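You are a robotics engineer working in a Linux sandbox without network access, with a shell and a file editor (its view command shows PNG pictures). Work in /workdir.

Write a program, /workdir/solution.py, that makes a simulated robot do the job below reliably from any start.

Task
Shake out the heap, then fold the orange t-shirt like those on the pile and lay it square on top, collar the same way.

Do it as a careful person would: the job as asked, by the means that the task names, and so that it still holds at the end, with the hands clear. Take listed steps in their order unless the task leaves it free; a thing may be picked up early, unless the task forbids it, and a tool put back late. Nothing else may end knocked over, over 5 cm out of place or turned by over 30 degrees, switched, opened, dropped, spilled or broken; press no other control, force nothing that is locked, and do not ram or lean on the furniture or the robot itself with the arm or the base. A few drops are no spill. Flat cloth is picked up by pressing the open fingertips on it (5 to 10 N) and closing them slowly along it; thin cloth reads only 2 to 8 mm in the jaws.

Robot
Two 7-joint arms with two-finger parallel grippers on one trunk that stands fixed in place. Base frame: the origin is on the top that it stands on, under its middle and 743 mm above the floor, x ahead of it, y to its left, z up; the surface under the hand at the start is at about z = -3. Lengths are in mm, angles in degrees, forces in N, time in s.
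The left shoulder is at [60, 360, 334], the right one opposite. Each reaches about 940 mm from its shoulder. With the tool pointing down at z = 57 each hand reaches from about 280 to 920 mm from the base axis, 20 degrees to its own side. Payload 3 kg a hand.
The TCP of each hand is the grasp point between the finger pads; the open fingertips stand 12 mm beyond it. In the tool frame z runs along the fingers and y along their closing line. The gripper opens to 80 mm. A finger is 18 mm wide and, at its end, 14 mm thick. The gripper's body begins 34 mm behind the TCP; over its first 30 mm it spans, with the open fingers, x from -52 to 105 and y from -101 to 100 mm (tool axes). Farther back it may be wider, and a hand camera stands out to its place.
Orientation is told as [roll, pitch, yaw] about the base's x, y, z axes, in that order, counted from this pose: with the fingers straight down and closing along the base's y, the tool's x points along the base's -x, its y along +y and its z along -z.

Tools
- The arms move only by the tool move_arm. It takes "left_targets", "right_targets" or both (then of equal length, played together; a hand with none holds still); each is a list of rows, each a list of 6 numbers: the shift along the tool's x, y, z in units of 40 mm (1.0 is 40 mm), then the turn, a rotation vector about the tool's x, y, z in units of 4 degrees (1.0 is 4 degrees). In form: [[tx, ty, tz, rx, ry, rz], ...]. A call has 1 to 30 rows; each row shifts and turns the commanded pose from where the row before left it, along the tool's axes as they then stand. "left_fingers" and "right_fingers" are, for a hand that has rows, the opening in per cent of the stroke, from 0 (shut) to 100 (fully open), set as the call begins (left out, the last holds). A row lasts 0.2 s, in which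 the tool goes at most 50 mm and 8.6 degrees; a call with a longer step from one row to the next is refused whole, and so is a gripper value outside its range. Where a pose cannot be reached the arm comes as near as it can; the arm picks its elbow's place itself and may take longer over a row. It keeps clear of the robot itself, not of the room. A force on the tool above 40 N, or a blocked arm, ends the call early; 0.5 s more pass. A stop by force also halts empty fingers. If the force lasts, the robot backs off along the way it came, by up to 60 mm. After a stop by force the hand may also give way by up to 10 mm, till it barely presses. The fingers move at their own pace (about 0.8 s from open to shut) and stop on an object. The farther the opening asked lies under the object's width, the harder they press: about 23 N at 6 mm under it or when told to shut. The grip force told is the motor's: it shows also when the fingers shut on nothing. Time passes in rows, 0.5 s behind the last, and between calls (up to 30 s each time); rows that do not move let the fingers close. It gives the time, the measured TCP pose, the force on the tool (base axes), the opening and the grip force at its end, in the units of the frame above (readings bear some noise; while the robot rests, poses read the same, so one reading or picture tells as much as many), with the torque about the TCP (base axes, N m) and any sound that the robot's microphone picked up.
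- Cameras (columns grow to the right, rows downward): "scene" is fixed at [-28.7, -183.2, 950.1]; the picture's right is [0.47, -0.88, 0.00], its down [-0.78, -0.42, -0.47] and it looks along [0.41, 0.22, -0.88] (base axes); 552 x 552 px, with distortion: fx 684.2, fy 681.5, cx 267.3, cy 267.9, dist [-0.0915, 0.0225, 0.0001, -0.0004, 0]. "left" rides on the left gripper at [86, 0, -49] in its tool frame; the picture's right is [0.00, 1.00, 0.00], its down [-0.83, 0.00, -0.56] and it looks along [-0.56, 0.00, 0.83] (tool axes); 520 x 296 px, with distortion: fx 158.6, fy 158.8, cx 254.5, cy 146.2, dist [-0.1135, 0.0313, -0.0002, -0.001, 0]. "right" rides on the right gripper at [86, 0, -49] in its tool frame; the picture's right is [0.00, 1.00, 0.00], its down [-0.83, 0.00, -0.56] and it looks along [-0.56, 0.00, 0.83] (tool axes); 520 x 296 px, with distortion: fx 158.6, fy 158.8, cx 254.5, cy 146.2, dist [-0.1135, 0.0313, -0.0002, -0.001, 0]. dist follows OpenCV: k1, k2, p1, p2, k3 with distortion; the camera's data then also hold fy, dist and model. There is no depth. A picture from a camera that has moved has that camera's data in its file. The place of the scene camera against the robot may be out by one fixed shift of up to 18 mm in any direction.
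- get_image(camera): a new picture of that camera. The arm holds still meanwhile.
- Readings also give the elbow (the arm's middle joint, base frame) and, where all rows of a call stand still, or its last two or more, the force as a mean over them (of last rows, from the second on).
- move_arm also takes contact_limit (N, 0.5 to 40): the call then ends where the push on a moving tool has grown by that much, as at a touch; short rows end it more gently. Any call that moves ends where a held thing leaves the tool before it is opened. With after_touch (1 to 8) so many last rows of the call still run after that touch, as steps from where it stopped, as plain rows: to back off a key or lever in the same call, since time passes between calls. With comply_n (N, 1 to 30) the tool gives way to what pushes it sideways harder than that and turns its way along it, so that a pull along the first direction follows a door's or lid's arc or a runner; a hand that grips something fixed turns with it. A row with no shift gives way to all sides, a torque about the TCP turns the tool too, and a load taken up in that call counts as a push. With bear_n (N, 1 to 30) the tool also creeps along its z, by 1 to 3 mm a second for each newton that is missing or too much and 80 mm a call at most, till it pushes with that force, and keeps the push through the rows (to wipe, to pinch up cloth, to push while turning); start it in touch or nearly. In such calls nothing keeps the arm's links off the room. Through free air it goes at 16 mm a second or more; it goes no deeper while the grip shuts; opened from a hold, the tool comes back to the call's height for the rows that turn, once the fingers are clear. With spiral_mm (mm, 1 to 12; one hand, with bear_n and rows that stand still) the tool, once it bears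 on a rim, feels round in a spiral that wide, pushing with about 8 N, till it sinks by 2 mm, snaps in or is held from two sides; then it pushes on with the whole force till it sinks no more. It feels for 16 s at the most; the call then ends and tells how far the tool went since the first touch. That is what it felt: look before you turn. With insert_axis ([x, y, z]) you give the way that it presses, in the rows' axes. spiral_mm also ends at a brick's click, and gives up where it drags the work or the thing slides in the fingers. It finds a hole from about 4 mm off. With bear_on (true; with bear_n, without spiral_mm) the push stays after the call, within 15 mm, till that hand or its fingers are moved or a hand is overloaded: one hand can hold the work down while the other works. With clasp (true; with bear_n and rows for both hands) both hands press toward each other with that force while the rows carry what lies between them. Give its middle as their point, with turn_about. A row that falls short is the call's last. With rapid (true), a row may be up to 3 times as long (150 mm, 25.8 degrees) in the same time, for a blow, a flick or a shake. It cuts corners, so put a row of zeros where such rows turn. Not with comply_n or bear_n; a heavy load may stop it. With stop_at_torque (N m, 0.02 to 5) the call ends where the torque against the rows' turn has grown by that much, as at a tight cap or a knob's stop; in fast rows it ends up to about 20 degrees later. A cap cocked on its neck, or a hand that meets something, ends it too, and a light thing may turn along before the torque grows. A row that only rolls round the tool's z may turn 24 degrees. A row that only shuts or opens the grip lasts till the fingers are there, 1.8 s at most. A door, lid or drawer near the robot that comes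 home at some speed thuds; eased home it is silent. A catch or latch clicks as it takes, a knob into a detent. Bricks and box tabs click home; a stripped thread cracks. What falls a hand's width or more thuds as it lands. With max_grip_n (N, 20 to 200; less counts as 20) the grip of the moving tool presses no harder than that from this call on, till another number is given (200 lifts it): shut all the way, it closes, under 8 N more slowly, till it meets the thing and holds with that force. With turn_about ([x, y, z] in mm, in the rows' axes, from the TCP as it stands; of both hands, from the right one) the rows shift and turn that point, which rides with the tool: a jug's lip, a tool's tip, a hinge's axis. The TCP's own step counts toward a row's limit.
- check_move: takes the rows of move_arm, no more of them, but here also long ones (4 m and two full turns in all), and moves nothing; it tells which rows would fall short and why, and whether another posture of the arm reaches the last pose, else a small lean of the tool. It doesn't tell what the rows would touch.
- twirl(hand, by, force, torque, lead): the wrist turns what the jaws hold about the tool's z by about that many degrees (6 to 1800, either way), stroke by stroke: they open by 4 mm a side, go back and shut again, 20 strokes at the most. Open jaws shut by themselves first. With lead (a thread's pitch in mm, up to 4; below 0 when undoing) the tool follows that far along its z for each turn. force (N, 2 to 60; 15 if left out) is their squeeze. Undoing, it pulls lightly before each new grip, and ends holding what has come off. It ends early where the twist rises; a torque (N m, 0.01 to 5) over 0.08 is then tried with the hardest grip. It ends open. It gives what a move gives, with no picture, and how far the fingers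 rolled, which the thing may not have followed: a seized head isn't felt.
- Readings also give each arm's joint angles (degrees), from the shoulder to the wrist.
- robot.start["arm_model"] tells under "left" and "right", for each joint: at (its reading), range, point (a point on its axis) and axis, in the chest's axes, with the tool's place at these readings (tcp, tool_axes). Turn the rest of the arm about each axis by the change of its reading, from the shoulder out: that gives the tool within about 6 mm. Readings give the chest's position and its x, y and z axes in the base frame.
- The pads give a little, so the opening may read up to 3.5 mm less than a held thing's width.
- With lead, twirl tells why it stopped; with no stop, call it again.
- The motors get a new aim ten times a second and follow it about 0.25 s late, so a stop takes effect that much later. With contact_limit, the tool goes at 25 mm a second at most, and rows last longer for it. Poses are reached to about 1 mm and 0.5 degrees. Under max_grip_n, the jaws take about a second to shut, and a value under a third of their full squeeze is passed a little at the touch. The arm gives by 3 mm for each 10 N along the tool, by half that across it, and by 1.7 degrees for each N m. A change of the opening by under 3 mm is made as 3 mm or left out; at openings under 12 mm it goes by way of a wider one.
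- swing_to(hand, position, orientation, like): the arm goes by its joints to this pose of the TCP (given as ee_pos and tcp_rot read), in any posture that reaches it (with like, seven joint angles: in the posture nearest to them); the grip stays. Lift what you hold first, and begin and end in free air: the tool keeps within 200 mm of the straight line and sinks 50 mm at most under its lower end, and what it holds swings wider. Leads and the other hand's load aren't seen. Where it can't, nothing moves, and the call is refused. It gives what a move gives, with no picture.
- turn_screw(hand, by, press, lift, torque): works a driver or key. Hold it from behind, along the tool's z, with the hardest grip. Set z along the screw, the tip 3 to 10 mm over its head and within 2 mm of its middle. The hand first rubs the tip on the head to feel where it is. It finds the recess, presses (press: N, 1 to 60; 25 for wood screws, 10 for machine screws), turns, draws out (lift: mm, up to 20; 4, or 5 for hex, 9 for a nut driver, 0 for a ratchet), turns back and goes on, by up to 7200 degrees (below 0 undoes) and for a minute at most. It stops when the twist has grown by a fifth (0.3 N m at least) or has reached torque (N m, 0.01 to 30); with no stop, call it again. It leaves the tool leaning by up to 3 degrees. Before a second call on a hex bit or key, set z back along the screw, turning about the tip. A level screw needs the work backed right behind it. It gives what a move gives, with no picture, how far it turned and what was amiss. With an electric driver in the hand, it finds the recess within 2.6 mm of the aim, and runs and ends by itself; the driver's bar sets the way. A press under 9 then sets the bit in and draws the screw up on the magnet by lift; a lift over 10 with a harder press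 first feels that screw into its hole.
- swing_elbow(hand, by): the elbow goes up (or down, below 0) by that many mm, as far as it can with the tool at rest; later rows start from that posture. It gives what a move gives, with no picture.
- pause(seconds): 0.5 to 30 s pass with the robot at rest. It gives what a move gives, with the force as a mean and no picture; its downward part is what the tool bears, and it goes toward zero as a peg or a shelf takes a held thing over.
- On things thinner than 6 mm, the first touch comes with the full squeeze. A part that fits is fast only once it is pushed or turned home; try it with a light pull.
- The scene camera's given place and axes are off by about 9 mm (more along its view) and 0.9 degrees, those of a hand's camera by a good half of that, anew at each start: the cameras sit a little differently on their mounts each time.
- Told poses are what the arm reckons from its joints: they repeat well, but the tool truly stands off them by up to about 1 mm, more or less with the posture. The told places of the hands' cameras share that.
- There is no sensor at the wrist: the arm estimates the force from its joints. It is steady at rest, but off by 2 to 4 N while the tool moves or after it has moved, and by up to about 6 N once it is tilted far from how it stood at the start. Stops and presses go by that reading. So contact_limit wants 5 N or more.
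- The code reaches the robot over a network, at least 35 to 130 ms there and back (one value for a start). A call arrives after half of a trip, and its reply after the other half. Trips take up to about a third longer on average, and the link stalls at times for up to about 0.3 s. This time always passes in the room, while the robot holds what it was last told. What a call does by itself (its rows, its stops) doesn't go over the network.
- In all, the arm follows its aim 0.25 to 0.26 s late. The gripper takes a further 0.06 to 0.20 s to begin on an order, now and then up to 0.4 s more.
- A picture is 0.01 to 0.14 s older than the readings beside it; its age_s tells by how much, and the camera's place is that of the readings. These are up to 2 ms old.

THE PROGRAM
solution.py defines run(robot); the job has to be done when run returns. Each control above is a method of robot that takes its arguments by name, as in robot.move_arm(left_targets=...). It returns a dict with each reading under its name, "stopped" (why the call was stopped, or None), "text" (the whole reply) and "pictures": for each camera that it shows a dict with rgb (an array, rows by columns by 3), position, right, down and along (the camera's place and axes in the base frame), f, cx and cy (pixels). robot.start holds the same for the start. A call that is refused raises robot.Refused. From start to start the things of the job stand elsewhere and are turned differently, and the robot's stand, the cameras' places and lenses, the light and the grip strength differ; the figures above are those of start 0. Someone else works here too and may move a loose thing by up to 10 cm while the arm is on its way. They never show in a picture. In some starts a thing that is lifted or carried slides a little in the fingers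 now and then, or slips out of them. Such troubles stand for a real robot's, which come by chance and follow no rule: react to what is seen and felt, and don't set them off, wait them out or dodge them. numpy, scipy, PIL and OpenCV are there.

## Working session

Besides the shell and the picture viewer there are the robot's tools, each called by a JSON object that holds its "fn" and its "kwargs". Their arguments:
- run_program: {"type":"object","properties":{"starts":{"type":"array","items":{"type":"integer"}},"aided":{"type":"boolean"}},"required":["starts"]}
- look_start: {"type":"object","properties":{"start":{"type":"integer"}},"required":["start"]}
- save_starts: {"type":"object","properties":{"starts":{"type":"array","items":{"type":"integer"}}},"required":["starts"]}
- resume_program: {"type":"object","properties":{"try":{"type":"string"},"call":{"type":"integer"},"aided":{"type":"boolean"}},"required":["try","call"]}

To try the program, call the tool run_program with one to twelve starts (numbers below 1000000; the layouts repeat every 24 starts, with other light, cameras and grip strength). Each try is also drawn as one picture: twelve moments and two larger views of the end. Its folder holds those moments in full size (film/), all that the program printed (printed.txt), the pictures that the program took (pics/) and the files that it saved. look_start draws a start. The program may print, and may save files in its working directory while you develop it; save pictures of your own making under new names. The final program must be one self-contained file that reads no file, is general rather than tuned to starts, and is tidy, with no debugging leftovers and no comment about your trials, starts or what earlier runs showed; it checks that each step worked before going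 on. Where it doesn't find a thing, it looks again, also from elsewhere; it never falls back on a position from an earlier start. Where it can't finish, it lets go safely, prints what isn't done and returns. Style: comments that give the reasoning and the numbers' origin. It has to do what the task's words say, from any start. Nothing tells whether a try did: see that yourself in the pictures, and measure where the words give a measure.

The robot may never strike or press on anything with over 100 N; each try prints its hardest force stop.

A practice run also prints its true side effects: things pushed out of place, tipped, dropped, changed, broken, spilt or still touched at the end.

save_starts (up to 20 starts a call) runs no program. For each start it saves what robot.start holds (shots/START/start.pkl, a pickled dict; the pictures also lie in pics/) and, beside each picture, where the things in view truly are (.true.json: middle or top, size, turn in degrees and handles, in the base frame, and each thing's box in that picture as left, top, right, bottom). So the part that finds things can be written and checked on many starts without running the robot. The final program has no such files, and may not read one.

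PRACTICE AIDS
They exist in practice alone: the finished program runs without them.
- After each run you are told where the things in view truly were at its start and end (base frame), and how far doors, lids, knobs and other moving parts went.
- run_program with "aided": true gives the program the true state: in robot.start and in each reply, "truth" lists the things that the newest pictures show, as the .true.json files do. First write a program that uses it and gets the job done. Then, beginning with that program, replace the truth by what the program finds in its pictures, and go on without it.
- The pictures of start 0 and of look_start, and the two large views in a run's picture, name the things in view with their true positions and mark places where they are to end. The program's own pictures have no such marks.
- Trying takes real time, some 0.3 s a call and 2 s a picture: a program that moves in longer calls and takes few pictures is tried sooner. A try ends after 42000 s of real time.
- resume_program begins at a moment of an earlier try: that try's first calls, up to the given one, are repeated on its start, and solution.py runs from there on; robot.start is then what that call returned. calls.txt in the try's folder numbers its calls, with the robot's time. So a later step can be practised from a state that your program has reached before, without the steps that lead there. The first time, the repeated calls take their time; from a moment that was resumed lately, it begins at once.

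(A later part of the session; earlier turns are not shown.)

```bash
cd /workdir && cat > /tmp/e.py <<'E'
import sys; sys.path.insert(0,'dev')
from ed import *
sub(J,"guess = self.pull(tug_plans(self.room, cloth, packet)) or self.drag(packet)","guess = self.drag(packet) or self.pull(tug_plans(self.room, cloth, packet))")
sub(J,"NEAT, SQUARE = 24, 17 ","NEAT, SQUARE = 24, 20 ")
sub(J,'''        if not self.pinch(ways, END_BITE + BESIDE, 20):
            raise Trouble("a pinch caught no cloth")
        self.carries += 1
''','''        self.carries += 1
        if not self.pinch(ways, END_BITE + BESIDE, 20):
            raise Trouble("a pinch caught no cloth")
''')
sub(P,"(8, 20, 43), (0, 14, 30))     #","(16, 20, 43), (0, 14, 30))    #")
sub(P,"SPREAD = 97                       # the mean distance of its weight from its middle",
"SPREAD = 65                       # a dragged packet turns as if it rubbed on a ring this wide about its middle\nAXLE = 70                         # on an arc it follows like a trailer with its axle so far behind the middle")
sub(P,'''    axle = 2 * SPREAD ** 2 / PILE_SIZE[0]         # a dragged packet follows like a trailer
    goal = room.pile.moved((axle, 0) + short * heading(arc / 2), arc).moved((-axle, 0))''',
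'''    goal = room.pile.moved((AXLE, 0) + short * heading(arc / 2), arc).moved((-AXLE, 0))''')
sub(P,'''        plans += pull_plans(room, path, ON_PILE + lift, packet.angle, 3 * cost)''',
'''        beyond = np.outer(5 * shares, -pile.x)        # the edge settles back as it is let go
        plans += pull_plans(room, path + beyond, ON_PILE + lift, packet.angle, 3 * cost)''')
sub(A,'''        for way in ways.values():
            way[0, 3] = way[1, 3] + wrap(way[0, 3] - way[1, 3])
''','''        for way in ways.values():         # two sets of angles tell the same orientation
            same = np.array([way[0, 3:], 180 + way[0, 3:] * (1, -1, 1)])
            way[0, 3:] = way[1, 3:] + min(wrap(same - way[1, 3:]), key=norm)
''')
sub(P,'''    rooms = (room.grid.sample(room.from_robot, swept) - 20,
             room.grid.sample(room.for_packet, goal.to_base(PACKET.edge[::3])))
    return ways, np.concatenate([np.minimum(np.concatenate(rooms), 0) / 5, detours.ravel() / 60,''',
'''    rooms = ((room.grid.sample(room.from_robot, swept) - 20) / 5,
             room.grid.sample(room.for_packet, goal.to_base(PACKET.edge[::3])) / 3)
    return ways, np.concatenate([np.minimum(np.concatenate(rooms), 0), detours.ravel() / 60,''')
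E
grep -c "AXLE" src/40_plan.py; python3 /tmp/e.py && bash dev/build.sh && cat dev/t61.py; sed -n 1,146p src/10_base.py
```

```text
0
import sys; sys.path.insert(0,'/workdir/dev')
from show import *
import sol; sol.log=sol.why=lambda *a:None
from multiprocessing import Pool
np.set_printoptions(precision=0,suppress=True,linewidth=200)
def one(a):
    s,n=a; d=loadlook(f'runs/{s}/look{n:02d}.pkl'); P=d['pile']; room=Room(d['table'],P)
    k=0
    for l in open(f'runs/{s}/log.txt'):
        w=l.split()
        if len(w)>2 and w[1]=='LOOK': k=int(w[2])
        if len(w)>2 and w[1]=='EXT' and k==n: f=[float(v) for v in re.search(r'frame \[([^\]]*)\]',l)[1].split()]
    pl=carry_plans(room,P.moved(f[:2],f[2]),15,-150)
    w=pl[0][1]; m=P.to_local(np.mean([v[:,:2] for v in w.values()],0))[7:]
    return f'{s}:{n} {[round(p[0]) for p in pl]} {np.int32(m).tolist()}'
print('\n'.join(Pool(2).map(one,[('048_start2008',38),('048_start2008',57),('048_start2008',74),('048_start2008',103),('048_start2003',10),('048_start2006',12),('048_start2007',11),('048_start2009',11),('048_start2010',26),('047_start318',55),('047_start310',11),('048_start2011',13)])))
"""Shake out a crumpled t-shirt, fold it like those on the pile and lay it on top.

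1. The hand cameras find the table, the pile (by its print) and the heap (by its colour).
2. The shirt is hung up, shaken and laid down: by one tip, then by its two ends, then by the ends
   of an edge, till it lies flat on its front. Pleats are stroked out.
3. Two hands fold in each side, then the collar's half over the rest, which brings the front up.
4. Two hands carry it by its folded edge onto the pile, and one draws it square.

The shirt is looked at after every step; if it has come out untidy, the job begins anew. The arms
have little room between the mast, the pile and each other, so each move is first worked out on a
model of the arms and then put to check_move.

Lengths are in mm, angles in degrees, forces in N; places are in the base frame.
"""
import contextlib
import functools
import itertools
import re

import cv2
import numpy as np
from scipy import ndimage, optimize
from scipy.sparse import csgraph
from scipy.spatial.transform import Rotation

HANDS = ("left", "right")
SIDE = {"left": 1, "right": -1}
OTHER = {"left": "right", "right": "left"}


class Trouble(Exception):
    """A step did not work; the job looks at the shirt again and goes on from there."""


# ---------------------------------------------------------------- plane geometry

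def norm(v):
    return np.linalg.norm(v, axis=-1)


def unit(v):
    v = np.asarray(v, float)
    return v / np.maximum(norm(v), 1e-9)[..., None]


def heading(angle):
    return np.stack([np.cos(np.radians(angle)), np.sin(np.radians(angle))], -1)


def angle_of(v):
    return np.degrees(np.arctan2(v[..., 1], v[..., 0]))


def wrap(angle):
    return (angle + 180) % 360 - 180


def left_of(v):
    return np.stack([-v[..., 1], v[..., 0]], -1)


def box(x0, x1, y0, y1):
    return np.array([[x0, y0], [x1, y0], [x1, y1], [x0, y1]], float)


def outline_points(polygon, spacing):
    """Points at even spacing round a closed polygon."""
    ring = np.vstack([polygon, polygon[:1]])
    run = np.concatenate([[0], np.cumsum(norm(np.diff(ring, axis=0)))])
    marks = np.arange(0, run[-1], spacing)
    return np.stack([np.interp(marks, run, ring[:, k]) for k in (0, 1)], -1)


class Frame:
    """A place and heading on the table. For a shirt, x runs from hem to collar."""

    def __init__(self, origin, angle):
        self.origin, self.angle = np.array(origin, float), float(angle)
        self.x = heading(angle)
        self.y = left_of(self.x)

    def to_base(self, local):
        return self.origin + np.asarray(local, float) @ np.array([self.x, self.y])

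    def to_local(self, xy):
        return (np.asarray(xy, float) - self.origin) @ np.array([self.x, self.y]).T

    def moved(self, local, turn=0):
        return Frame(self.to_base(local), self.angle + turn)

    def offset_of(self, other):
        """The move that takes this frame to another."""
        return self.to_local(other.origin), wrap(other.angle - self.angle)

    @property
    def place(self):
        return np.append(self.origin, self.angle)

    @classmethod
    def at(cls, place):
        return cls(place[:2], place[2])


class Grid:
    """A square top-down map; rows run along the base's x, columns along its y."""

    def __init__(self, centre, reach, cell):
        self.cell = cell
        self.corner = np.asarray(centre, float) - reach
        self.shape = (int(2 * reach / cell) + 1,) * 2
        self.xy = self.corner + cell * np.moveaxis(np.indices(self.shape), 0, -1)

    def index(self, xy):
        return (np.asarray(xy, float) - self.corner) / self.cell

    def sample(self, values, xy):
        where = np.moveaxis(self.index(np.atleast_2d(xy)), -1, 0)
        return ndimage.map_coordinates(values, where, order=1, mode="nearest", output=float)

    def fill(self, *polygons):
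        mask = np.zeros(self.shape, np.uint8)
        for polygon in polygons:
            cv2.fillPoly(mask, [np.int32(self.index(polygon)[:, ::-1] * 16)], 1, shift=4)
        return mask > 0

    def depth_in(self, mask):
        """Distance to the mask's edge: positive inside it, negative outside."""
        inside, outside = (cv2.distanceTransform(np.uint8(m), cv2.DIST_L2, 5).clip(0, 9999) for m in (mask, ~mask))
        return np.where(mask, inside - 0.5, 0.5 - outside) * self.cell

    def outline(self, mask):
        rings = cv2.findContours(np.uint8(mask), cv2.RETR_EXTERNAL, cv2.CHAIN_APPROX_NONE)[0]
        return self.corner + self.cell * max(rings, key=cv2.contourArea)[:, 0, ::-1]


def largest_part(mask):
    labels, count = ndimage.label(mask)
    return labels == 1 + np.bincount(labels.ravel())[1:].argmax() if count else mask


def opened(mask, size):
    """The mask without what is thinner than size cells."""
    disc = cv2.getStructuringElement(cv2.MORPH_ELLIPSE, (size, size))
    return cv2.morphologyEx(np.uint8(mask), cv2.MORPH_OPEN, disc) > 0
```

```bash
cd /workdir && cat src/37_relief.py; cat dev/final.py
```

```text
# ---------------------------------------------------------------- the folded shirt by its height

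LEEWAY = 23                       # the 25 that the task allows in size and place, less the error of a scan


def relief(views, xy, table_z):
    """The heights at which the views agree on the grain; where they don't, that of the nearest such place."""
    # Views from far aside count less: for them an edge may hide the place.
    weights = np.float32([np.exp(-norm(xy - view.position[:2]) / 70) for view in views])
    levels, agreement = table_z + np.arange(-14, 120, 2), []
    for z in levels:
        grains = np.array([view.on_plane("grain", xy, z) for view in views])
        shares = weights * np.isfinite(grains)
        shares, grains = shares / (shares.sum(0) + 1e-9), np.nan_to_num(grains)
        alike = (shares * grains).sum(0) ** 2 - ((shares * grains) ** 2).sum(0)
        at_best = (shares * (1 - shares) * grains ** 2).sum(0)
        agreement.append(cv2.GaussianBlur(alike, (0, 0), 2) / (cv2.GaussianBlur(at_best, (0, 0), 2) + 0.03))
    heights = levels[np.argmax(agreement, 0)]
    sure = opened((np.max(agreement, 0) > 0.35) & (ndimage.morphological_gradient(heights, 3) < 11), 5)
    return heights[tuple(ndimage.distance_transform_edt(~sure, return_indices=True)[1])]


def from_above(views, xy, z):
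    """How orange these places are, each by the view from most nearly over it."""
    maps = np.array([view.on_plane("orange", xy, z) for view in views])
    aside = np.where(np.isnan(maps), np.inf, [norm(xy - view.position[:2]) for view in views])
    return np.take_along_axis(maps, aside.argmin(0)[None], 0)[0]


def find_packet(views, table, table_z, pile, spot):
    """The folded shirt about a spot, and that together with the pile; None if it isn't there."""
    grid = Grid(spot, 260, 2.5)
    on_table = depth_in_box(table.to_local(grid.xy), TABLE_SIZE)
    on_pile, along = grid.depth_in(grid.fill(pile.to_base(PILE_OUTLINE))), pile.to_local(grid.xy)[..., 0]
    for view in views:
        rough = opened(view.on_plane("orange", grid.xy, table_z) > 0.35, 5)
        view.learn_wood(grid.xy, table_z, (on_table > 20) & (grid.depth_in(rough) < -15))
    z = relief(views, grid.xy, table_z)
    orange = fused(views, grid.xy, z)
    # A place is bare if any one view shows wood there. The cloth's rim lies lower than its top.
    maps = [view.on_plane("orange", grid.xy, z - 5) for view in views]
    # Table that is hidden beside the pile seems orange too, but not at the height of the rim next to it.
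    rim = ndimage.maximum_filter(np.where(opened(orange > 0.45, 13), z, table_z), 33) - 15
    maps.append(from_above(views, grid.xy, np.maximum(rim * (along < PILE_SIZE[0] / 2), z - 5)))
    wood = np.any([opened(abs(each + 0.2) < 0.55, 3) for each in maps], 0)
    cloth = ndimage.binary_fill_holes(~opened(~opened((orange > 0.45) & ~wood, 3), 7))
    bare = wood & (on_table > 20) & (z < table_z + 16)
    height = z - (np.median(z[bare]) if bare.any() else table_z)
    # Beside the pile's folded end, low cloth is the pile itself, which a drag may have shoved.
    beside = on_pile < np.interp(along, (-120, -60), (-40, -4))
    packet = largest_part(opened(cloth & (beside | (height > PILE_HEIGHT + 5)), 5))
    packet |= cloth & (grid.depth_in(packet) > -35) & (along > 40) & (on_pile < 8)
    packet = ndimage.binary_fill_holes(~opened(~largest_part(opened(packet, 5)), 25))
    # A pleat or a loose sleeve casts a narrow shadow, over 13 per cent deep; a soft wave doesn't.
    light = np.log(mean_seen([view.on_plane("green", grid.xy, z) for view in views], 100) + 20)
    shadow = ndimage.black_tophat(ndimage.gaussian_filter(light, 1), 5)
    creased = (shadow > 0.13) & ndimage.binary_erosion(orange > 0.45, iterations=3)
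    DBG.update(height=height, bias=np.median(z[bare]) - table_z, cloth=cloth)
    if packet.sum() * grid.cell ** 2 > LEAST_AREA:
        return [Cloth(grid, mask, orange, on_table, height, creased) for mask in (packet, largest_part(cloth | packet))]
DBG = {}


def packet_frame(cloth, toward_collar):
    """The folded shirt's frame, from its sides and its folded edge; its open end is too ragged."""
    frame = Frame(cloth.middle, toward_collar)
    for _ in range(3):
        rear, front = (np.mean([cloth.edge_from(frame, (x, 0), (0, side)) for x in xs for side in (1, -1)], axis=0)
                       for xs in ((-80, -50), (30, 60)))
        left, middle, right = end = [cloth.edge_from(frame, (0, y), (-1, 0)) for y in (65, 0, -65)]
        frame = frame.moved((np.mean(end, axis=0)[0] + PILE_SIZE[0] / 2, (rear + front)[1] / 2),
                            angle_of(2 * unit(front - rear) + left_of(unit(right - left))))
    return frame


def faults(cloth, packet, front, floor):
    """By how much the folded shirt fails each measure of a neat one; front is its frame by its print."""
    outline, sides = packet.to_local(cloth.edge), heading(np.arange(0, 360, 90))
    juts = [reach.max() - np.median([0, *reach[(reach > 0) & (abs(along) < 85)]])
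            for reach, along in zip(sides @ outline.T, left_of(sides) @ outline.T)]
    collar = PILE_SIZE[0] / 2, 0
    plain = (cloth.depth > 22) & (norm(packet.to_local(cloth.grid.xy) - collar) > 90)
    size = np.ptp(outline, axis=0) + (0 if floor else (4, 15))        # it spreads as it is carried to the pile
    thickness = np.percentile(cloth.height[cloth.depth > 8], 99.5) - floor
    shadows = (cloth.creased & plain).sum() * cloth.grid.cell ** 2
    # A print that can't be made out is rumpled; that counts as a fault that a tug may still mend.
    # By the print, the collar lies about 8 mm beyond the outline, for the cloth's waves take that up.
    collar_off = abs(packet.to_local(front.to_base(collar)) - (outline[:, 0].max() + 8, 0)).max() if front else 42
    return {"is not of the pile's size": abs(size - PILE_SIZE).max() - LEEWAY,
            "has cloth sticking out": max(np.subtract(juts, (22, 15, 15, 15))),       # the neck juts out by its cut
            "has a lump": thickness - 48,                                  # freshly folded, it puffs up to 45
            "is not smooth": (shadows - 600) / (80 if floor else 200),     # a pleat 80 mm long; hanging smooths it
            "doesn't show its collar in the middle": collar_off - 28}      # an eighth of its width


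# final.py [out]: the parts without the logging lines
import re,glob,sys
s=''.join(open(f).read() for f in sorted(glob.glob('/workdir/src/[0-9]*.py')))
s=''.join(l for l in s.splitlines(True) if not re.match(r'\s*(if lie: )?(log\(|dump\(|DBG)',l))
s=s.replace('''        except self.robot.Refused as refusal:
            return False''','''        except self.robot.Refused:
            return False''').replace('for (score, plan), (','for (_, plan), (').replace('for score, plan in plans:','for _, plan in plans:')
open(sys.argv[1] if sys.argv[1:] else '/workdir/solution.py','w').write(s)
```

```bash
cd /workdir && grep -n "AXLE\|SPREAD\|SQUARE =\|self.carries += 1\|same = " src/*.py | cut -c1-150; export OMP_NUM_THREADS=1 OPENBLAS_NUM_THREADS=1; timeout 500 python3 dev/t61.py
```

```text
src/20_arms.py:269:            same = np.array([way[0, 3:], 180 + way[0, 3:] * (1, -1, 1)])
src/40_plan.py:489:SPREAD = 65                       # a dragged packet turns as if it rubbed on a ring this wide about its middle
src/40_plan.py:490:AXLE = 70                         # on an arc it follows like a trailer with its axle so far behind the middle
src/40_plan.py:510:    goal = room.pile.moved((AXLE, 0) + short * heading(arc / 2), arc).moved((-AXLE, 0))
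src/40_plan.py:568:        turn = np.degrees(step @ left_of(lever) / (lever @ lever + SPREAD ** 2))
src/50_job.py:11:NEAT, SQUARE = 24, 20             # flaw allowed in an outline, and between the edges on the pile
src/50_job.py:458:        self.carries += 1
048_start2008:38 [-42, -57, -58, -70] [[114, 16], [30, 10], [-62, 2], [-78, -6], [-95, -8]]
048_start2008:57 [-42, -51, -62, -65] [[115, 17], [31, 11], [-60, 2], [-76, -7], [-94, -9]]
048_start2008:74 [-43, -56, -58, -67] [[114, 18], [29, 11], [-61, 2], [-77, -7], [-94, -10]]
048_start2008:103 [-41, -52, -69, -71] [[115, 17], [31, 11], [-60, 2], [-76, -7], [-94, -9]]
048_start2003:10 [-16, -16, -16, -16] [[163, 18], [78, 13], [-10, 4], [-26, -6], [-44, -9]]
048_start2006:12 [-29, -33, -33, -34] [[236, -26], [156, 0], [64, 29], [47, 28], [30, 33]]
048_start2007:11 [-17, -21, -22, -24] [[237, -27], [157, 0], [65, 30], [48, 29], [31, 34]]
048_start2009:11 [-16, -17, -18, -18] [[141, 16], [56, 14], [-32, 9], [-48, -1], [-66, -3]]
048_start2010:26 [-15, -15, -15, -15] [[150, 12], [66, 15], [-23, 13], [-40, 4], [-58, 3]]
047_start318:55 [-21, -22, -22, -24] [[275, -12], [192, 2], [103, 13], [85, 7], [67, 8]]
047_start310:11 [-23, -25, -26, -26] [[138, 26], [54, 17], [-26, 0], [-42, -18], [-59, -22]]
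048_start2011:13 [-1] [[113, 0], [30, 0], [-72, 0], [-104, 0], [-138, 0]]
```

```bash
cd /workdir && python3 dev/final.py /tmp/final.py && python3 -m py_compile /tmp/final.py && wc -l /tmp/final.py; grep -nE "\blog\(|why\(|dump|DBG" /tmp/final.py; awk 'length>120{print FILENAME": "FNR}' /tmp/final.py; python3 -m pyflakes /tmp/final.py 2>&1 | head; head -30 dev/sim.py | cut -c1-200
```

```text
2237 /tmp/final.py
595:        grain = np.log(smoothed(picture)[..., 1] + 20)
999:    light = np.log(mean_seen([view.on_plane("green", grid.xy, z) for view in views], 100) + 20)
python3.13: No module named pyflakes
# offline: kinematic robot + idealised cloth, to test the planners on all layouts
import sys,os,time,pickle; sys.path.insert(0,'/workdir/dev')
from fake import Fake
import numpy as np
def go(n):
    os.makedirs(f'/tmp/f_start{n}',exist_ok=True); os.chdir(f'/tmp/f_start{n}')
    src=open('/workdir/dev/sol.py').read()+open('/workdir/dev/hook.py').read()+open('/workdir/dev/simhook.py').read()
    open('s.py','w').write(src); g={}; exec(compile(src,f'/tmp/f_start{n}/s.py','exec'),g); t=time.time(); g['run'](Fake(int(n)%24))
    return '%s %ds '%(n,time.time()-t)+' '.join(g['OUT'])
if __name__=='__main__':
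    from multiprocessing import Pool
    for r in Pool(2).imap(go,sys.argv[1:]): print(r)
```

```bash
cd /workdir && cat > dev/lint.py <<'E'
import ast,sys,collections
src=open(sys.argv[1]).read(); t=ast.parse(src)
loads=collections.Counter(n.id for n in ast.walk(t) if isinstance(n,ast.Name) and isinstance(n.ctx,ast.Load))
attrs=collections.Counter(n.attr for n in ast.walk(t) if isinstance(n,ast.Attribute) and isinstance(n.ctx,ast.Load))
for n in t.body:
    if isinstance(n,(ast.FunctionDef,ast.ClassDef)) and not loads[n.name] and n.name!='run': print('unused',n.name)
    if isinstance(n,ast.Assign):
        for m in ast.walk(n):
            if isinstance(m,ast.Name) and isinstance(m.ctx,ast.Store) and not loads[m.id]: print('unused const',m.id)
    if isinstance(n,(ast.Import,ast.ImportFrom)):
        for a in n.names:
            if not loads[a.asname or a.name]: print('unused import',a.name)
    if isinstance(n,ast.ClassDef):
        for m in n.body:
            if isinstance(m,ast.FunctionDef) and not attrs[m.name] and not m.name.startswith('__'): print('unused method',n.name,m.name)
for n in ast.walk(t):
    if isinstance(n,ast.Attribute) and isinstance(n.ctx,ast.Store) and not attrs[n.attr] and f'"{n.attr}"' not in src: print('unused attr',n.attr,n.lineno)
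    if isinstance(n,ast.FunctionDef):
        L={m.id for m in ast.walk(n) if isinstance(m,ast.Name) and isinstance(m.ctx,ast.Load)}
        S={m.id for m in ast.walk(n) if isinstance(m,ast.Name) and isinstance(m.ctx,ast.Store)}|{a.arg for a in n.args.args}|{m.name for m in ast.walk(n) if isinstance(m,ast.ExceptHandler) and m.name}
        for v in S-L-{'_','self'}: print('unused local',n.name,v)
import builtins
defined={m.id for m in ast.walk(t) if isinstance(m,ast.Name) and isinstance(m.ctx,ast.Store)}|{m.name for m in ast.walk(t) if isinstance(m,(ast.FunctionDef,ast.ClassDef,ast.ExceptHandler))}|{m.arg for m in ast.walk(t) if isinstance(m,ast.arg)}|{a.asname or a.name for m in ast.walk(t) if isinstance(m,(ast.Import,ast.ImportFrom)) for a in m.names}
print('undefined',[k for k in loads if k not in defined and not hasattr(builtins,k)])
E
python3 dev/lint.py /tmp/final.py; grep -nE "#.*\b(run|runs|trial|trials|start [0-9]|tried|earlier|layout|fitted|measured)\b" /tmp/final.py | cut -c1-170
export OMP_NUM_THREADS=1 OPENBLAS_NUM_THREADS=1; cp /tmp/final.py dev/sol.py; timeout 520 python3 -u dev/sim.py 0 2 5 4 | cut -c1-400; bash dev/build.sh
```

```text
unused const ARMPIT
unused local packet_frame middle
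unused attr numbers 855
unused attr camera 582
undefined []
162:# [share of the link, offset along the joint's axis, radius] for the arm's links. They are fitted
665:TABLE_SIZE = (1200, 800)          # measured in top-down maps
683:# The folded shirts on the pile, measured in top-down maps, in the top one's frame (x toward the collar).
775:# The flat shirt, measured in top-down maps; x runs from the hem to the collar.
803:        # Where the outline runs along the table's edge or the pile, more cloth may be out of sight.
1047:# The arms' feet and the mast's, measured in top-down maps.
1851:        # The arms' model errs by 20 mm, so a plan that fails is tried again with that much more room.
0 1s <CRASH IndexError('list index o>
2 1s <CRASH IndexError('list index o>
5 1s <CRASH IndexError('list index o>
4 1s <CRASH IndexError('list index o>
```

```bash
cd /workdir && tail -22 /tmp/f_start0/log.txt | cut -c1-200; cat dev/simhook.py | cut -c1-220; grep -n "ARMPIT\|self.numbers\|self.camera\b" src/*.py
```

```text
[1s] t=13.8 shake_and_lay>bear 19 None   l:[132.3, -21.6, 597.0, -102.2, -0.0, -0.0] F[0, 0, np.int64(0)] w4 J[36 16  3 92]
[1s] t=16.0 shake_and_lay>bear 8 None   l:[132.3, -21.6, 597.0, -102.2, 0.0, -0.0] F[0, 0, np.int64(0)] w4 J[36 16  3 92]
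[1s] t=20.8 shake_and_lay>bear 21 None   l:[689.4, -142.2, 23.0, -102.1, -14.4, 4.7] F[0, 0, np.int64(0)] w4 J[36 16  3 92]
[1s] t=23.0 shake_and_lay>release 8 22   l:[717.0, -139.2, 63.3, -101.9, -15.1, 14.2] F[0, 0, np.int64(0)] w22.0 J[36 16  3 92]
[1s] t=24.2 shake_and_lay>rise 3 None   l:[717.0, -139.2, 150.0, -101.9, -15.1, 14.2] F[0, 0, np.int64(0)] w22.0 J[36 16  3 92]
[1s] Traceback (most recent call last):
  File "/tmp/f_start0/s.py", line 2296, in run
    try: _run(robot)
         ~~~~^^^^^^^
  File "/tmp/f_start0/s.py", line 2232, in run
    fault = job.work()
  File "/tmp/f_start0/s.py", line 2220, in work
    return self.stack(self.fold_up(self.shake_out()))
                                   ~~~~~~~~~~~~~~^^
  File "/tmp/f_start0/s.py", line 2037, in shake_out
    self.shake_and_lay(ways, opening)
    ~~~~~~~~~~~~~~~~~~^^^^^^^^^^^^^^^
  File "/tmp/f_start0/s.py", line 2330, in _sl2
    _sl(self,ways,opening); W=list(ways.values()); m=np.mean(W,0); f=Frame(m[-2,:2],angle_of(m[-1,:2]-m[-2,:2])); OUT[-1]={60:'T',50:'E',40:'G'}[opening]+OUT[-1][2:]
                                                                                                                                                          ~~~^^^^
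IndexError: list index out of range


TR=[]; OUT=[]; ST={}; RNG=np.random.default_rng(startno())
def print(*a): OUT.append('<'+' '.join(map(str,a)).split(':')[-1][:30]+'>') if 'is folded and lies' not in a[0] else 0
_log=log
def log(*a):
    _log(*a)
    if a[0]=='READY': OUT.append(traceback.extract_stack()[-4].name[:2]+str(a[1]))
def dump(s): pass
def _survey(self):
    to,ta,po,pa,c=pickle.load(open('/workdir/dev/lay2.pkl','rb'))[startno()]
    self.table=Frame(to,ta); self.room=Room(self.table,Frame(po,pa)); self.last_seen=np.array([300.,0]); self.cameras={h:None for h in HANDS}
    ST.update(pts=c+Grid((0,0),90,3).xy.reshape(-1,2),front=False)
Job.survey=_survey; View=lambda *a:None; Job.check_pile=lambda *a:None
find_print=lambda v,z,g,r:g.moved(RNG.normal(size=2)*3,RNG.normal())
def _lk(self,spot,closely=False):
    self.view_closely(spot) if closely else self.view_widely(spot)
    g=Grid(self.table.origin,760,3); m=np.zeros(g.shape,bool); m[tuple(np.int32(g.index(ST['pts']).round()).T)]=1; m=~opened(~m,3)
    ot=depth_in_box(self.table.to_local(g.xy),TABLE_SIZE); m&=ot>-5; c=Cloth(g,m,m*1.,ot); c.shows_print=lambda:ST['front']; TR.append(('c',c.edge)); pickle.dump(TR,open('tr.pkl','wb')); return c
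Job.look=_lk
def pts(shape): return shape.grid.xy[shape.depth_map>0]
_see=Job.see
def _see2(self,shape,guess): ST.update(pts=guess.to_base(pts(shape)),front=False); return _see(self,shape,guess)
Job.see=_see2
_sl=Job.shake_and_lay
def _sl2(self,ways,opening):
    _sl(self,ways,opening); W=list(ways.values()); m=np.mean(W,0); f=Frame(m[-2,:2],angle_of(m[-1,:2]-m[-2,:2])); OUT[-1]={60:'T',50:'E',40:'G'}[opening]+OUT[-1][2:]
    if opening==60:
        s=Shape(np.array([[15,10],[-380,90],[-530,RNG.uniform(-60,60)],[-400,-90],[15,-10.]])); ST.update(pts=f.to_base(pts(s)),front=False); return
    if opening==50:
        a,b=np.array([[345,-250],[345,250.]]) if RNG.random()<.25 else np.array([[10,167],[350,-250.]])[::RNG.choice([1,-1])]
        if (FLAT.middle-a)@heading(angle_of(a-b)-90)>0: a,b=a*MIRROR,b*MIRROR
        ST['front']=RNG.random()<.5
    else:
        W.sort(key=lambda w:-f.to_local(w[-2,:2])[1]); P=pts(FLAT); P=P[(FLAT.depth(P)<24)&((abs(P[:,1])>120)&(abs(P[:,0]-180)>130))]
        a,b=(P[norm(ST['lie'].place(P)-w[0,:2]).argmin()] for w in W)
        if (FLAT.middle-a)@heading(angle_of(a-b)-90)>0: a,b=a*MIRROR,b*MIRROR; ST['front']=not ST['front']
        OUT[-1]+='hds'[int(a[0]>200)+int(b[0]>200)]
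    t=angle_of(a-b)-90; t=t if opening==50 or OUT[-1][-1]!='d' else 95*np.sign(wrap(t)); fr=f.moved(*Frame((a+b)/2,t).offset_of(Frame((0,0),0)))
    ST['lie']=Lie([*fr.to_base(FLAT.middle),fr.angle,t,(a-FLAT.middle)@heading(t) if opening==50 else 999]); ST['pts']=ST['lie'].place(pts(FLAT))
Job.shake_and_lay=_sl2

_gr=Job.get_ready
def get_ready(self,*a,**k):
    w=_gr(self,*a,**k)
    if w: TR.append(('w',w))
    return w
Job.get_ready=get_ready
def _insp(self,spot):
    spot=spot.origin; self.scan(spot); g=ST['guess'].moved(RNG.normal(size=2)*3,RNG.normal()); ST['k']=ST.get('k',0)+(misplacement(g,self.room.pile)<45)
    G=Grid(spot,260,2.5); o=PACKET.outline.copy(); o[0]+=(10,15) if ST['k']==1 else 0; o[3]+=(10,-12) if 0<ST['k']<3 else 0
    m=G.fill(g.to_base(o)); return Cloth(G,m,m*1.,m+99.),g,{'x':-1}
Job.inspect=_insp
def _keep(f):
    def g(*a,**k):
        r=f(*a,**k)
        if r: ST['guess']=r
        return r
    return g
for n in ('fold_up','bring_nearer','pull'): setattr(Job,n,_keep(getattr(Job,n)))
_carry=Job.carry
def _carry2(self,packet,ls):
    TR.append(('p',packet.place)); pickle.dump(TR,open('tr.pkl','wb')); return _carry(self,packet,ls)
Job.carry=_carry2
find_print=lambda v,z,g:g.moved(RNG.normal(size=2)*2,RNG.normal()/2)
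src/30_vision.py:70:        self.picture, self.camera = picture, camera
src/35_shirt.py:30:HEM, ARMPIT, CUFF_LOW, CUFF, SHOULDER_SEAM, NECK = HALF_SHIRT = np.array(
src/35_shirt.py:109:        x, y, angle, fold_angle, self.fold_offset = self.numbers = numbers
```

```bash
cd /workdir && cat > /tmp/e.py <<'E'
import sys; sys.path.insert(0,'dev')
from ed import *
sub(R,"left, middle, right = end","left, _, right = end")
sub('dev/final.py',"open(sys.argv[1]","s=s.replace('self.picture, self.camera = picture, camera','self.picture = picture').replace('= self.numbers = numbers','= numbers')\nopen(sys.argv[1]")
E
python3 /tmp/e.py; python3 dev/final.py /tmp/final.py; python3 dev/lint.py /tmp/final.py; bash dev/build.sh
export OMP_NUM_THREADS=1 OPENBLAS_NUM_THREADS=1; timeout 560 python3 -u dev/sim.py 0 2 5 4 7 22 23 21 | cut -c1-300
```

```text
unused const ARMPIT
undefined []
0 32s T9 E35 G35d fo24 fo12 sl-17 fo16 sl-6 pu-3
2 14s T40 E38 G35d fo25 fo15 sl-54 fo13 _c-6
5 28s T40 E33 G38d fo45 fo16 sl-25 fo21 _c-17 pu-22
4 71s T20 E-46 G-10d fo1 fo-7 sl-22 sl-9 fo11 _c-13
7 47s T-3 E22 G7d fo4 fo-14 sl3 fo19 _c-6 pu21
22 34s T37 E29 G34d fo24 fo-5 sl-41 fo19 _c-23 pu-1
23 15s T12 E25 G13d fo-1 sl17 fo23 sl-63 fo23 sl-41 _c-6 pu-28
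21 12s T32 E27 G29d fo26 fo5 sl-57 fo20 _c-5
```

```bash
cd /workdir && python3 dev/final.py && python3 -m py_compile solution.py && rm -rf /tmp/src050 && cp -r src /tmp/src050 && cp solution.py /tmp/solution050.py; tail -12 solution.py; df -h /workdir | tail -1
```

```text
            self.take_off(heap)


def run(robot):
    job = Job(robot)
    try:
        fault = job.work()
        print(f"Not quite done: the folded shirt {fault}" if fault else "The shirt is folded and lies on the pile.")
    except (Trouble, ValueError) as trouble:
        job.let_go()
        print(f"Not done: the shirt does not lie neatly folded on the pile, as {trouble}")
    job.arms.rise(HANDS, 300)
/dev/vda        252G  9.9G   72G  13% /
```

{"fn": "run_program", "kwargs": {"starts": [2012,2013,2014,2015,2016,2017,2018,2019,2020,2021,2022,2023], "aided": false}}

```text
start 2012: the program ran to its end; ended at 2898 s after 1746 calls; force stops 0; side effects: none; picture: runs/050_start2012/film.png
truly, at the start (base frame, mm): orange t-shirt middle [285.0, -222.0, 30.0], its own corners (two of the hem, then the upper outer ends) [[274.0, -158.0, -3.0], [311.0, -217.0, -4.0], [254.0, -318.0, -1.0], [244.0, -239.0, -4.0]], the middle of its top edge [255.0, -229.0, 64.0], 17% lying open
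truly, at the end (base frame, mm): orange t-shirt middle [382.0, 251.0, 51.0], its own corners (two of the hem, then the upper outer ends) [[287.0, 259.0, 49.0], [281.0, 282.0, 55.0], [399.0, 324.0, 46.0], [353.0, 285.0, 61.0]], the middle of its top edge [270.0, 248.0, 56.0], 26% lying open; folded orange t-shirt middle [372.0, 256.0, 26.0], turned 84.0 degrees; folded orange t-shirt middle [362.0, 270.0, 5.0], turned 81.0 degrees
Beginning anew: a fold came out untidy
A shake went wrong: a hand fell short of its aim
Beginning anew: the folded shirt has a lump
Beginning anew: the folded shirt is not square on the pile
The shirt is folded and lies on the pile.

start 2013: the program ran to its end; ended at 588 s after 373 calls; force stops 0; side effects: none; picture: runs/050_start2013/film.png
truly, at the start (base frame, mm): orange t-shirt middle [191.0, -36.0, 28.0], its own corners (two of the hem, then the upper outer ends) [[160.0, 20.0, -5.0], [214.0, -23.0, -5.0], [194.0, -137.0, -3.0], [158.0, -66.0, -6.0]], the middle of its top edge [165.0, -53.0, 62.0], 17% lying open; folded orange t-shirt middle [301.0, 408.0, 24.0], turned 116.0 degrees
truly, at the end (base frame, mm): orange t-shirt middle [311.0, 416.0, 48.0], its own corners (two of the hem, then the upper outer ends) [[211.0, 357.0, 47.0], [208.0, 385.0, 48.0], [245.0, 473.0, 47.0], [282.0, 425.0, 50.0]], the middle of its top edge [219.0, 356.0, 54.0], 27% lying open; folded orange t-shirt middle [301.0, 408.0, 24.0], turned 116.0 degrees; folded orange t-shirt middle [288.0, 404.0, 3.0], turned 113.0 degrees
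The shirt is folded and lies on the pile.

start 2014: the program ran to its end; ended at 663 s after 389 calls; force stops 0; side effects: none; picture: runs/050_start2014/film.png
truly, at the start (base frame, mm): orange t-shirt middle [214.0, 36.0, 27.0], its own corners (two of the hem, then the upper outer ends) [[211.0, -29.0, -7.0], [188.0, 37.0, -7.0], [266.0, 123.0, -4.0], [258.0, 44.0, -7.0]], the middle of its top edge [245.0, 36.0, 60.0], 17% lying open
truly, at the end (base frame, mm): orange t-shirt middle [-204.0, -150.0, 45.0], its own corners (two of the hem, then the upper outer ends) [[-90.0, -138.0, 41.0], [-104.0, -223.0, 44.0], [-205.0, -200.0, 52.0], [-170.0, -176.0, 38.0]], the middle of its top edge [-108.0, -183.0, 39.0], 29% lying open; folded orange t-shirt middle [-186.0, -156.0, 23.0], turned -104.0 degrees; folded orange t-shirt middle [-178.0, -165.0, 2.0], turned -107.0 degrees
The shirt is folded and lies on the pile.

start 2015: the program ran to its end; ended at 2516 s after 1430 calls; force stops 1, the hardest at 40 N; side effects: none; picture: runs/050_start2015/film.png
truly, at the start (base frame, mm): orange t-shirt middle [232.0, 48.0, 28.0], its own corners (two of the hem, then the upper outer ends) [[213.0, -14.0, -6.0], [207.0, 55.0, -6.0], [302.0, 120.0, -4.0], [276.0, 45.0, -7.0]], the middle of its top edge [262.0, 41.0, 61.0], 17% lying open
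truly, at the end (base frame, mm): orange t-shirt middle [-164.0, -111.0, 48.0], its own corners (two of the hem, then the upper outer ends) [[-75.0, -196.0, 49.0], [-144.0, -224.0, 59.0], [-204.0, -187.0, 44.0], [-184.0, -168.0, 62.0]], the middle of its top edge [-87.0, -198.0, 52.0], 26% lying open; folded orange t-shirt middle [-153.0, -117.0, 24.0], turned -142.0 degrees; folded orange t-shirt middle [-158.0, -134.0, 3.0], turned -145.0 degrees
Beginning anew: a fold came out untidy
Beginning anew: the folded shirt doesn't show its collar in the middle
Beginning anew: the folded shirt has cloth sticking out
Beginning anew: a fold came out untidy
A shake went wrong: a pinch caught no cloth
The shirt is folded and lies on the pile.

start 2016: the program ran to its end; ended at 2176 s after 1249 calls; force stops 0; side effects: none; picture: runs/050_start2016/film.png
truly, at the start (base frame, mm): orange t-shirt middle [198.0, -199.0, 32.0], its own corners (two of the hem, then the upper outer ends) [[259.0, -222.0, -2.0], [189.0, -223.0, -2.0], [131.0, -122.0, 1.0], [205.0, -155.0, -2.0]], the middle of its top edge [208.0, -169.0, 65.0], 17% lying open; folded orange t-shirt middle [526.0, -571.0, 28.0], turned -57.0 degrees; folded orange t-shirt middle [536.0, -570.0, 7.0], turned -59.0 degrees
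truly, at the end (base frame, mm): orange t-shirt middle [494.0, -593.0, 53.0], its own corners (two of the hem, then the upper outer ends) [[598.0, -566.0, 56.0], [581.0, -558.0, 49.0], [473.0, -572.0, 53.0], [473.0, -606.0, 44.0]], the middle of its top edge [593.0, -534.0, 55.0], 25% lying open; folded orange t-shirt middle [520.0, -575.0, 28.0], turned -57.0 degrees; folded orange t-shirt middle [535.0, -570.0, 7.0], turned -59.0 degrees
Beginning anew: the folded shirt is not smooth
Taking the shirt off the pile went wrong: a hand fell short of its aim
Beginning anew: the folded shirt doesn't show its collar in the middle
Beginning anew: the folded shirt is not smooth
Taking the shirt off the pile went wrong: a hand fell short of its aim
The shirt is folded and lies on the pile.

start 2017: the program ran to its end; ended at 577 s after 353 calls; force stops 0; side effects: none; picture: runs/050_start2017/film.png
truly, at the start (base frame, mm): orange t-shirt middle [239.0, -25.0, 32.0], its own corners (two of the hem, then the upper outer ends) [[269.0, 32.0, -2.0], [262.0, -37.0, -2.0], [155.0, -82.0, 1.0], [196.0, -14.0, -2.0]], the middle of its top edge [211.0, -12.0, 66.0], 17% lying open; folded orange t-shirt middle [597.0, 203.0, 28.0], turned 65.0 degrees; folded orange t-shirt middle [585.0, 210.0, 7.0], turned 63.0 degrees
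truly, at the end (base frame, mm): orange t-shirt middle [610.0, 202.0, 53.0], its own corners (two of the hem, then the upper outer ends) [[505.0, 232.0, 42.0], [518.0, 257.0, 48.0], [623.0, 236.0, 53.0], [587.0, 91.0, 28.0]], the middle of its top edge [513.0, 269.0, 53.0], 27% lying open; folded orange t-shirt middle [597.0, 203.0, 28.0], turned 65.0 degrees; folded orange t-shirt middle [585.0, 210.0, 7.0], turned 63.0 degrees
The shirt is folded and lies on the pile.

start 2018: the program ran to its end; ended at 493 s after 314 calls; force stops 0; side effects: none; picture: runs/050_start2018/film.png
truly, at the start (base frame, mm): orange t-shirt middle [412.0, -149.0, 27.0], its own corners (two of the hem, then the upper outer ends) [[361.0, -110.0, -6.0], [427.0, -128.0, -7.0], [454.0, -241.0, -4.0], [393.0, -190.0, -7.0]], the middle of its top edge [394.0, -175.0, 61.0], 17% lying open
truly, at the end (base frame, mm): orange t-shirt middle [448.0, 355.0, 47.0], its own corners (two of the hem, then the upper outer ends) [[369.0, 280.0, 46.0], [319.0, 336.0, 42.0], [392.0, 434.0, 49.0], [396.0, 352.0, 39.0]], the middle of its top edge [359.0, 286.0, 45.0], 27% lying open; folded orange t-shirt middle [445.0, 353.0, 23.0], turned 122.0 degrees; folded orange t-shirt middle [433.0, 347.0, 2.0], turned 119.0 degrees
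The shirt is folded and lies on the pile.

start 2019: the program ran to its end; ended at 859 s after 473 calls; force stops 0; side effects: none; picture: runs/050_start2019/film.png
truly, at the start (base frame, mm): orange t-shirt middle [258.0, 10.0, 30.0], its own corners (two of the hem, then the upper outer ends) [[305.0, 55.0, -4.0], [276.0, -8.0, -4.0], [161.0, -18.0, -2.0], [221.0, 35.0, -5.0]], the middle of its top edge [235.0, 31.0, 63.0], 17% lying open; folded orange t-shirt middle [677.0, 173.0, 26.0], turned 50.0 degrees; folded orange t-shirt middle [667.0, 183.0, 5.0], turned 48.0 degrees
truly, at the end (base frame, mm): orange t-shirt middle [683.0, 165.0, 51.0], its own corners (two of the hem, then the upper outer ends) [[583.0, 232.0, 46.0], [611.0, 227.0, 53.0], [628.0, 143.0, 60.0], [621.0, 130.0, 49.0]], the middle of its top edge [612.0, 245.0, 59.0], 25% lying open; folded orange t-shirt middle [677.0, 173.0, 26.0], turned 50.0 degrees; folded orange t-shirt middle [667.0, 183.0, 5.0], turned 48.0 degrees
The shirt is folded and lies on the pile.

start 2020: the program ran to its end; ended at 863 s after 534 calls; force stops 0; side effects: none; picture: runs/050_start2020/film.png
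truly, at the start (base frame, mm): orange t-shirt middle [207.0, -22.0, 26.0], its own corners (two of the hem, then the upper outer ends) [[260.0, 15.0, -7.0], [222.0, -43.0, -8.0], [106.0, -35.0, -5.0], [174.0, 8.0, -8.0]], the middle of its top edge [188.0, 2.0, 60.0], 17% lying open; folded orange t-shirt middle [592.0, 191.0, 22.0], turned 18.0 degrees; folded orange t-shirt middle [595.0, 202.0, 1.0], turned 15.0 degrees
truly, at the end (base frame, mm): orange t-shirt middle [593.0, 186.0, 47.0], its own corners (two of the hem, then the upper outer ends) [[539.0, 263.0, 55.0], [555.0, 275.0, 47.0], [608.0, 210.0, 41.0], [518.0, 175.0, 41.0]], the middle of its top edge [572.0, 301.0, 35.0], 26% lying open; folded orange t-shirt middle [592.0, 191.0, 22.0], turned 18.0 degrees; folded orange t-shirt middle [595.0, 202.0, 1.0], turned 15.0 degrees
Beginning anew: a fold came out untidy
The shirt is folded and lies on the pile.

start 2021: the program ran to its end; ended at 609 s after 372 calls; force stops 0; side effects: none; picture: runs/050_start2021/film.png
truly, at the start (base frame, mm): orange t-shirt middle [223.0, 96.0, 33.0], its own corners (two of the hem, then the upper outer ends) [[202.0, 34.0, -1.0], [198.0, 104.0, -1.0], [296.0, 166.0, 2.0], [267.0, 92.0, -1.0]], the middle of its top edge [253.0, 88.0, 67.0], 17% lying open
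truly, at the end (base frame, mm): orange t-shirt middle [-231.0, -48.0, 54.0], its own corners (two of the hem, then the upper outer ends) [[-156.0, -135.0, 50.0], [-147.0, -120.0, 54.0], [-294.0, -103.0, 40.0], [-229.0, -89.0, 61.0]], the middle of its top edge [-149.0, -128.0, 61.0], 24% lying open; folded orange t-shirt middle [-212.0, -65.0, 29.0], turned -128.0 degrees; folded orange t-shirt middle [-202.0, -74.0, 8.0], turned -131.0 degrees
Laying the folded shirt went wrong: stopped in row 5 (left hand): the arm was blocked (arm near the other arm); the commanded pose is now the measured one
The shirt is folded and lies on the pile.

start 2022: the program ran to its end; ended at 898 s after 550 calls; force stops 0; side effects: none; picture: runs/050_start2022/film.png
truly, at the start (base frame, mm): orange t-shirt middle [199.0, -14.0, 31.0], its own corners (two of the hem, then the upper outer ends) [[227.0, 45.0, -3.0], [223.0, -24.0, -3.0], [118.0, -75.0, 0.0], [156.0, -4.0, -3.0]], the middle of its top edge [171.0, -2.0, 65.0], 17% lying open; folded orange t-shirt middle [583.0, 147.0, 27.0], turned 60.0 degrees; folded orange t-shirt middle [573.0, 155.0, 6.0], turned 57.0 degrees
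truly, at the end (base frame, mm): orange t-shirt middle [596.0, 140.0, 52.0], its own corners (two of the hem, then the upper outer ends) [[470.0, 159.0, 42.0], [511.0, 189.0, 57.0], [592.0, 191.0, 49.0], [610.0, 176.0, 59.0]], the middle of its top edge [499.0, 198.0, 49.0], 26% lying open; folded orange t-shirt middle [583.0, 147.0, 27.0], turned 60.0 degrees; folded orange t-shirt middle [573.0, 155.0, 6.0], turned 57.0 degrees
A shake went wrong: a pinch caught no cloth
A shake went wrong: a hand fell short of its aim
A shake went wrong: a hand fell short of its aim
The shirt is folded and lies on the pile.

start 2023: the program ran to its end; ended at 4638 s after 2542 calls; force stops 0; side effects: none; picture: runs/050_start2023/film.png
truly, at the start (base frame, mm): orange t-shirt middle [230.0, 7.0, 26.0], its own corners (two of the hem, then the upper outer ends) [[271.0, 57.0, -8.0], [251.0, -9.0, -8.0], [137.0, -34.0, -5.0], [190.0, 26.0, -8.0]], the middle of its top edge [205.0, 24.0, 60.0], 17% lying open; folded orange t-shirt middle [551.0, 296.0, 22.0], turned 67.0 degrees; folded orange t-shirt middle [540.0, 304.0, 1.0], turned 64.0 degrees
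truly, at the end (base frame, mm): orange t-shirt middle [382.0, -92.0, -1.0], its own corners (two of the hem, then the upper outer ends) [[520.0, 97.0, 0.0], [462.0, 115.0, 11.0], [265.0, -154.0, 8.0], [346.0, -197.0, 3.0]], the middle of its top edge [284.0, -287.0, -7.0], 48% lying open; folded orange t-shirt middle [551.0, 296.0, 22.0], turned 67.0 degrees; folded orange t-shirt middle [540.0, 304.0, 1.0], turned 64.0 degrees
Beginning anew: the folded shirt has a lump
Beginning anew: the folded shirt doesn't show its collar in the middle
Beginning anew: the folded shirt has cloth sticking out
Beginning anew: the folded shirt has a lump
Beginning anew: a fold came out untidy
A shake went wrong: a hand fell short of its aim
A shake went wrong: a hand fell short of its aim
A shake went wrong: stopped in row 2 (left hand): the arm was blocked (arm near the robot's body); the commanded pose is now the measured one
A shake went wrong: a hand fell short of its aim
Not done: the shirt does not lie neatly folded on the pile, as a fold could not be made
```

```bash
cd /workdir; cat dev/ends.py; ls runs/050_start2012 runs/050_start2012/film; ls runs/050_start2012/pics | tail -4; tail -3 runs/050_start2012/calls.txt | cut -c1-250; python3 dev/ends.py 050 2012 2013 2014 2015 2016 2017
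```

```text
# ends.py RUN start... : the two large end views of each try
import sys,os
from PIL import Image, ImageDraw
ims=[]
for s in sys.argv[2:]:
    im=Image.open(f'runs/{sys.argv[1]}_start{s}/film.png').convert('RGB').crop((0,600,1280,1000))
    ImageDraw.Draw(im).text((5,385),s,fill=(255,0,0)); ims.append(im)
out=Image.new('RGB',(1280,400*len(ims)))
for i,im in enumerate(ims): out.paste(im,(0,400*i))
out.save('view/a.jpg',quality=88)
runs/050_start2012:
calls.txt
film
film.png
pics
printed.txt
solution.py

runs/050_start2012/film:
00_0s.png
01_80s.png
02_141s.png
03_283s.png
04_439s.png
05_766s.png
06_948s.png
07_1301s.png
08_1602s.png
09_2195s.png
10_2568s.png
11_2898s.png
987_left.json
987_left.png
988_right.json
988_right.png
1727 2895.6 s move_arm
1728 2895.7 s get_image
1729 2898.2 s move_arm
```

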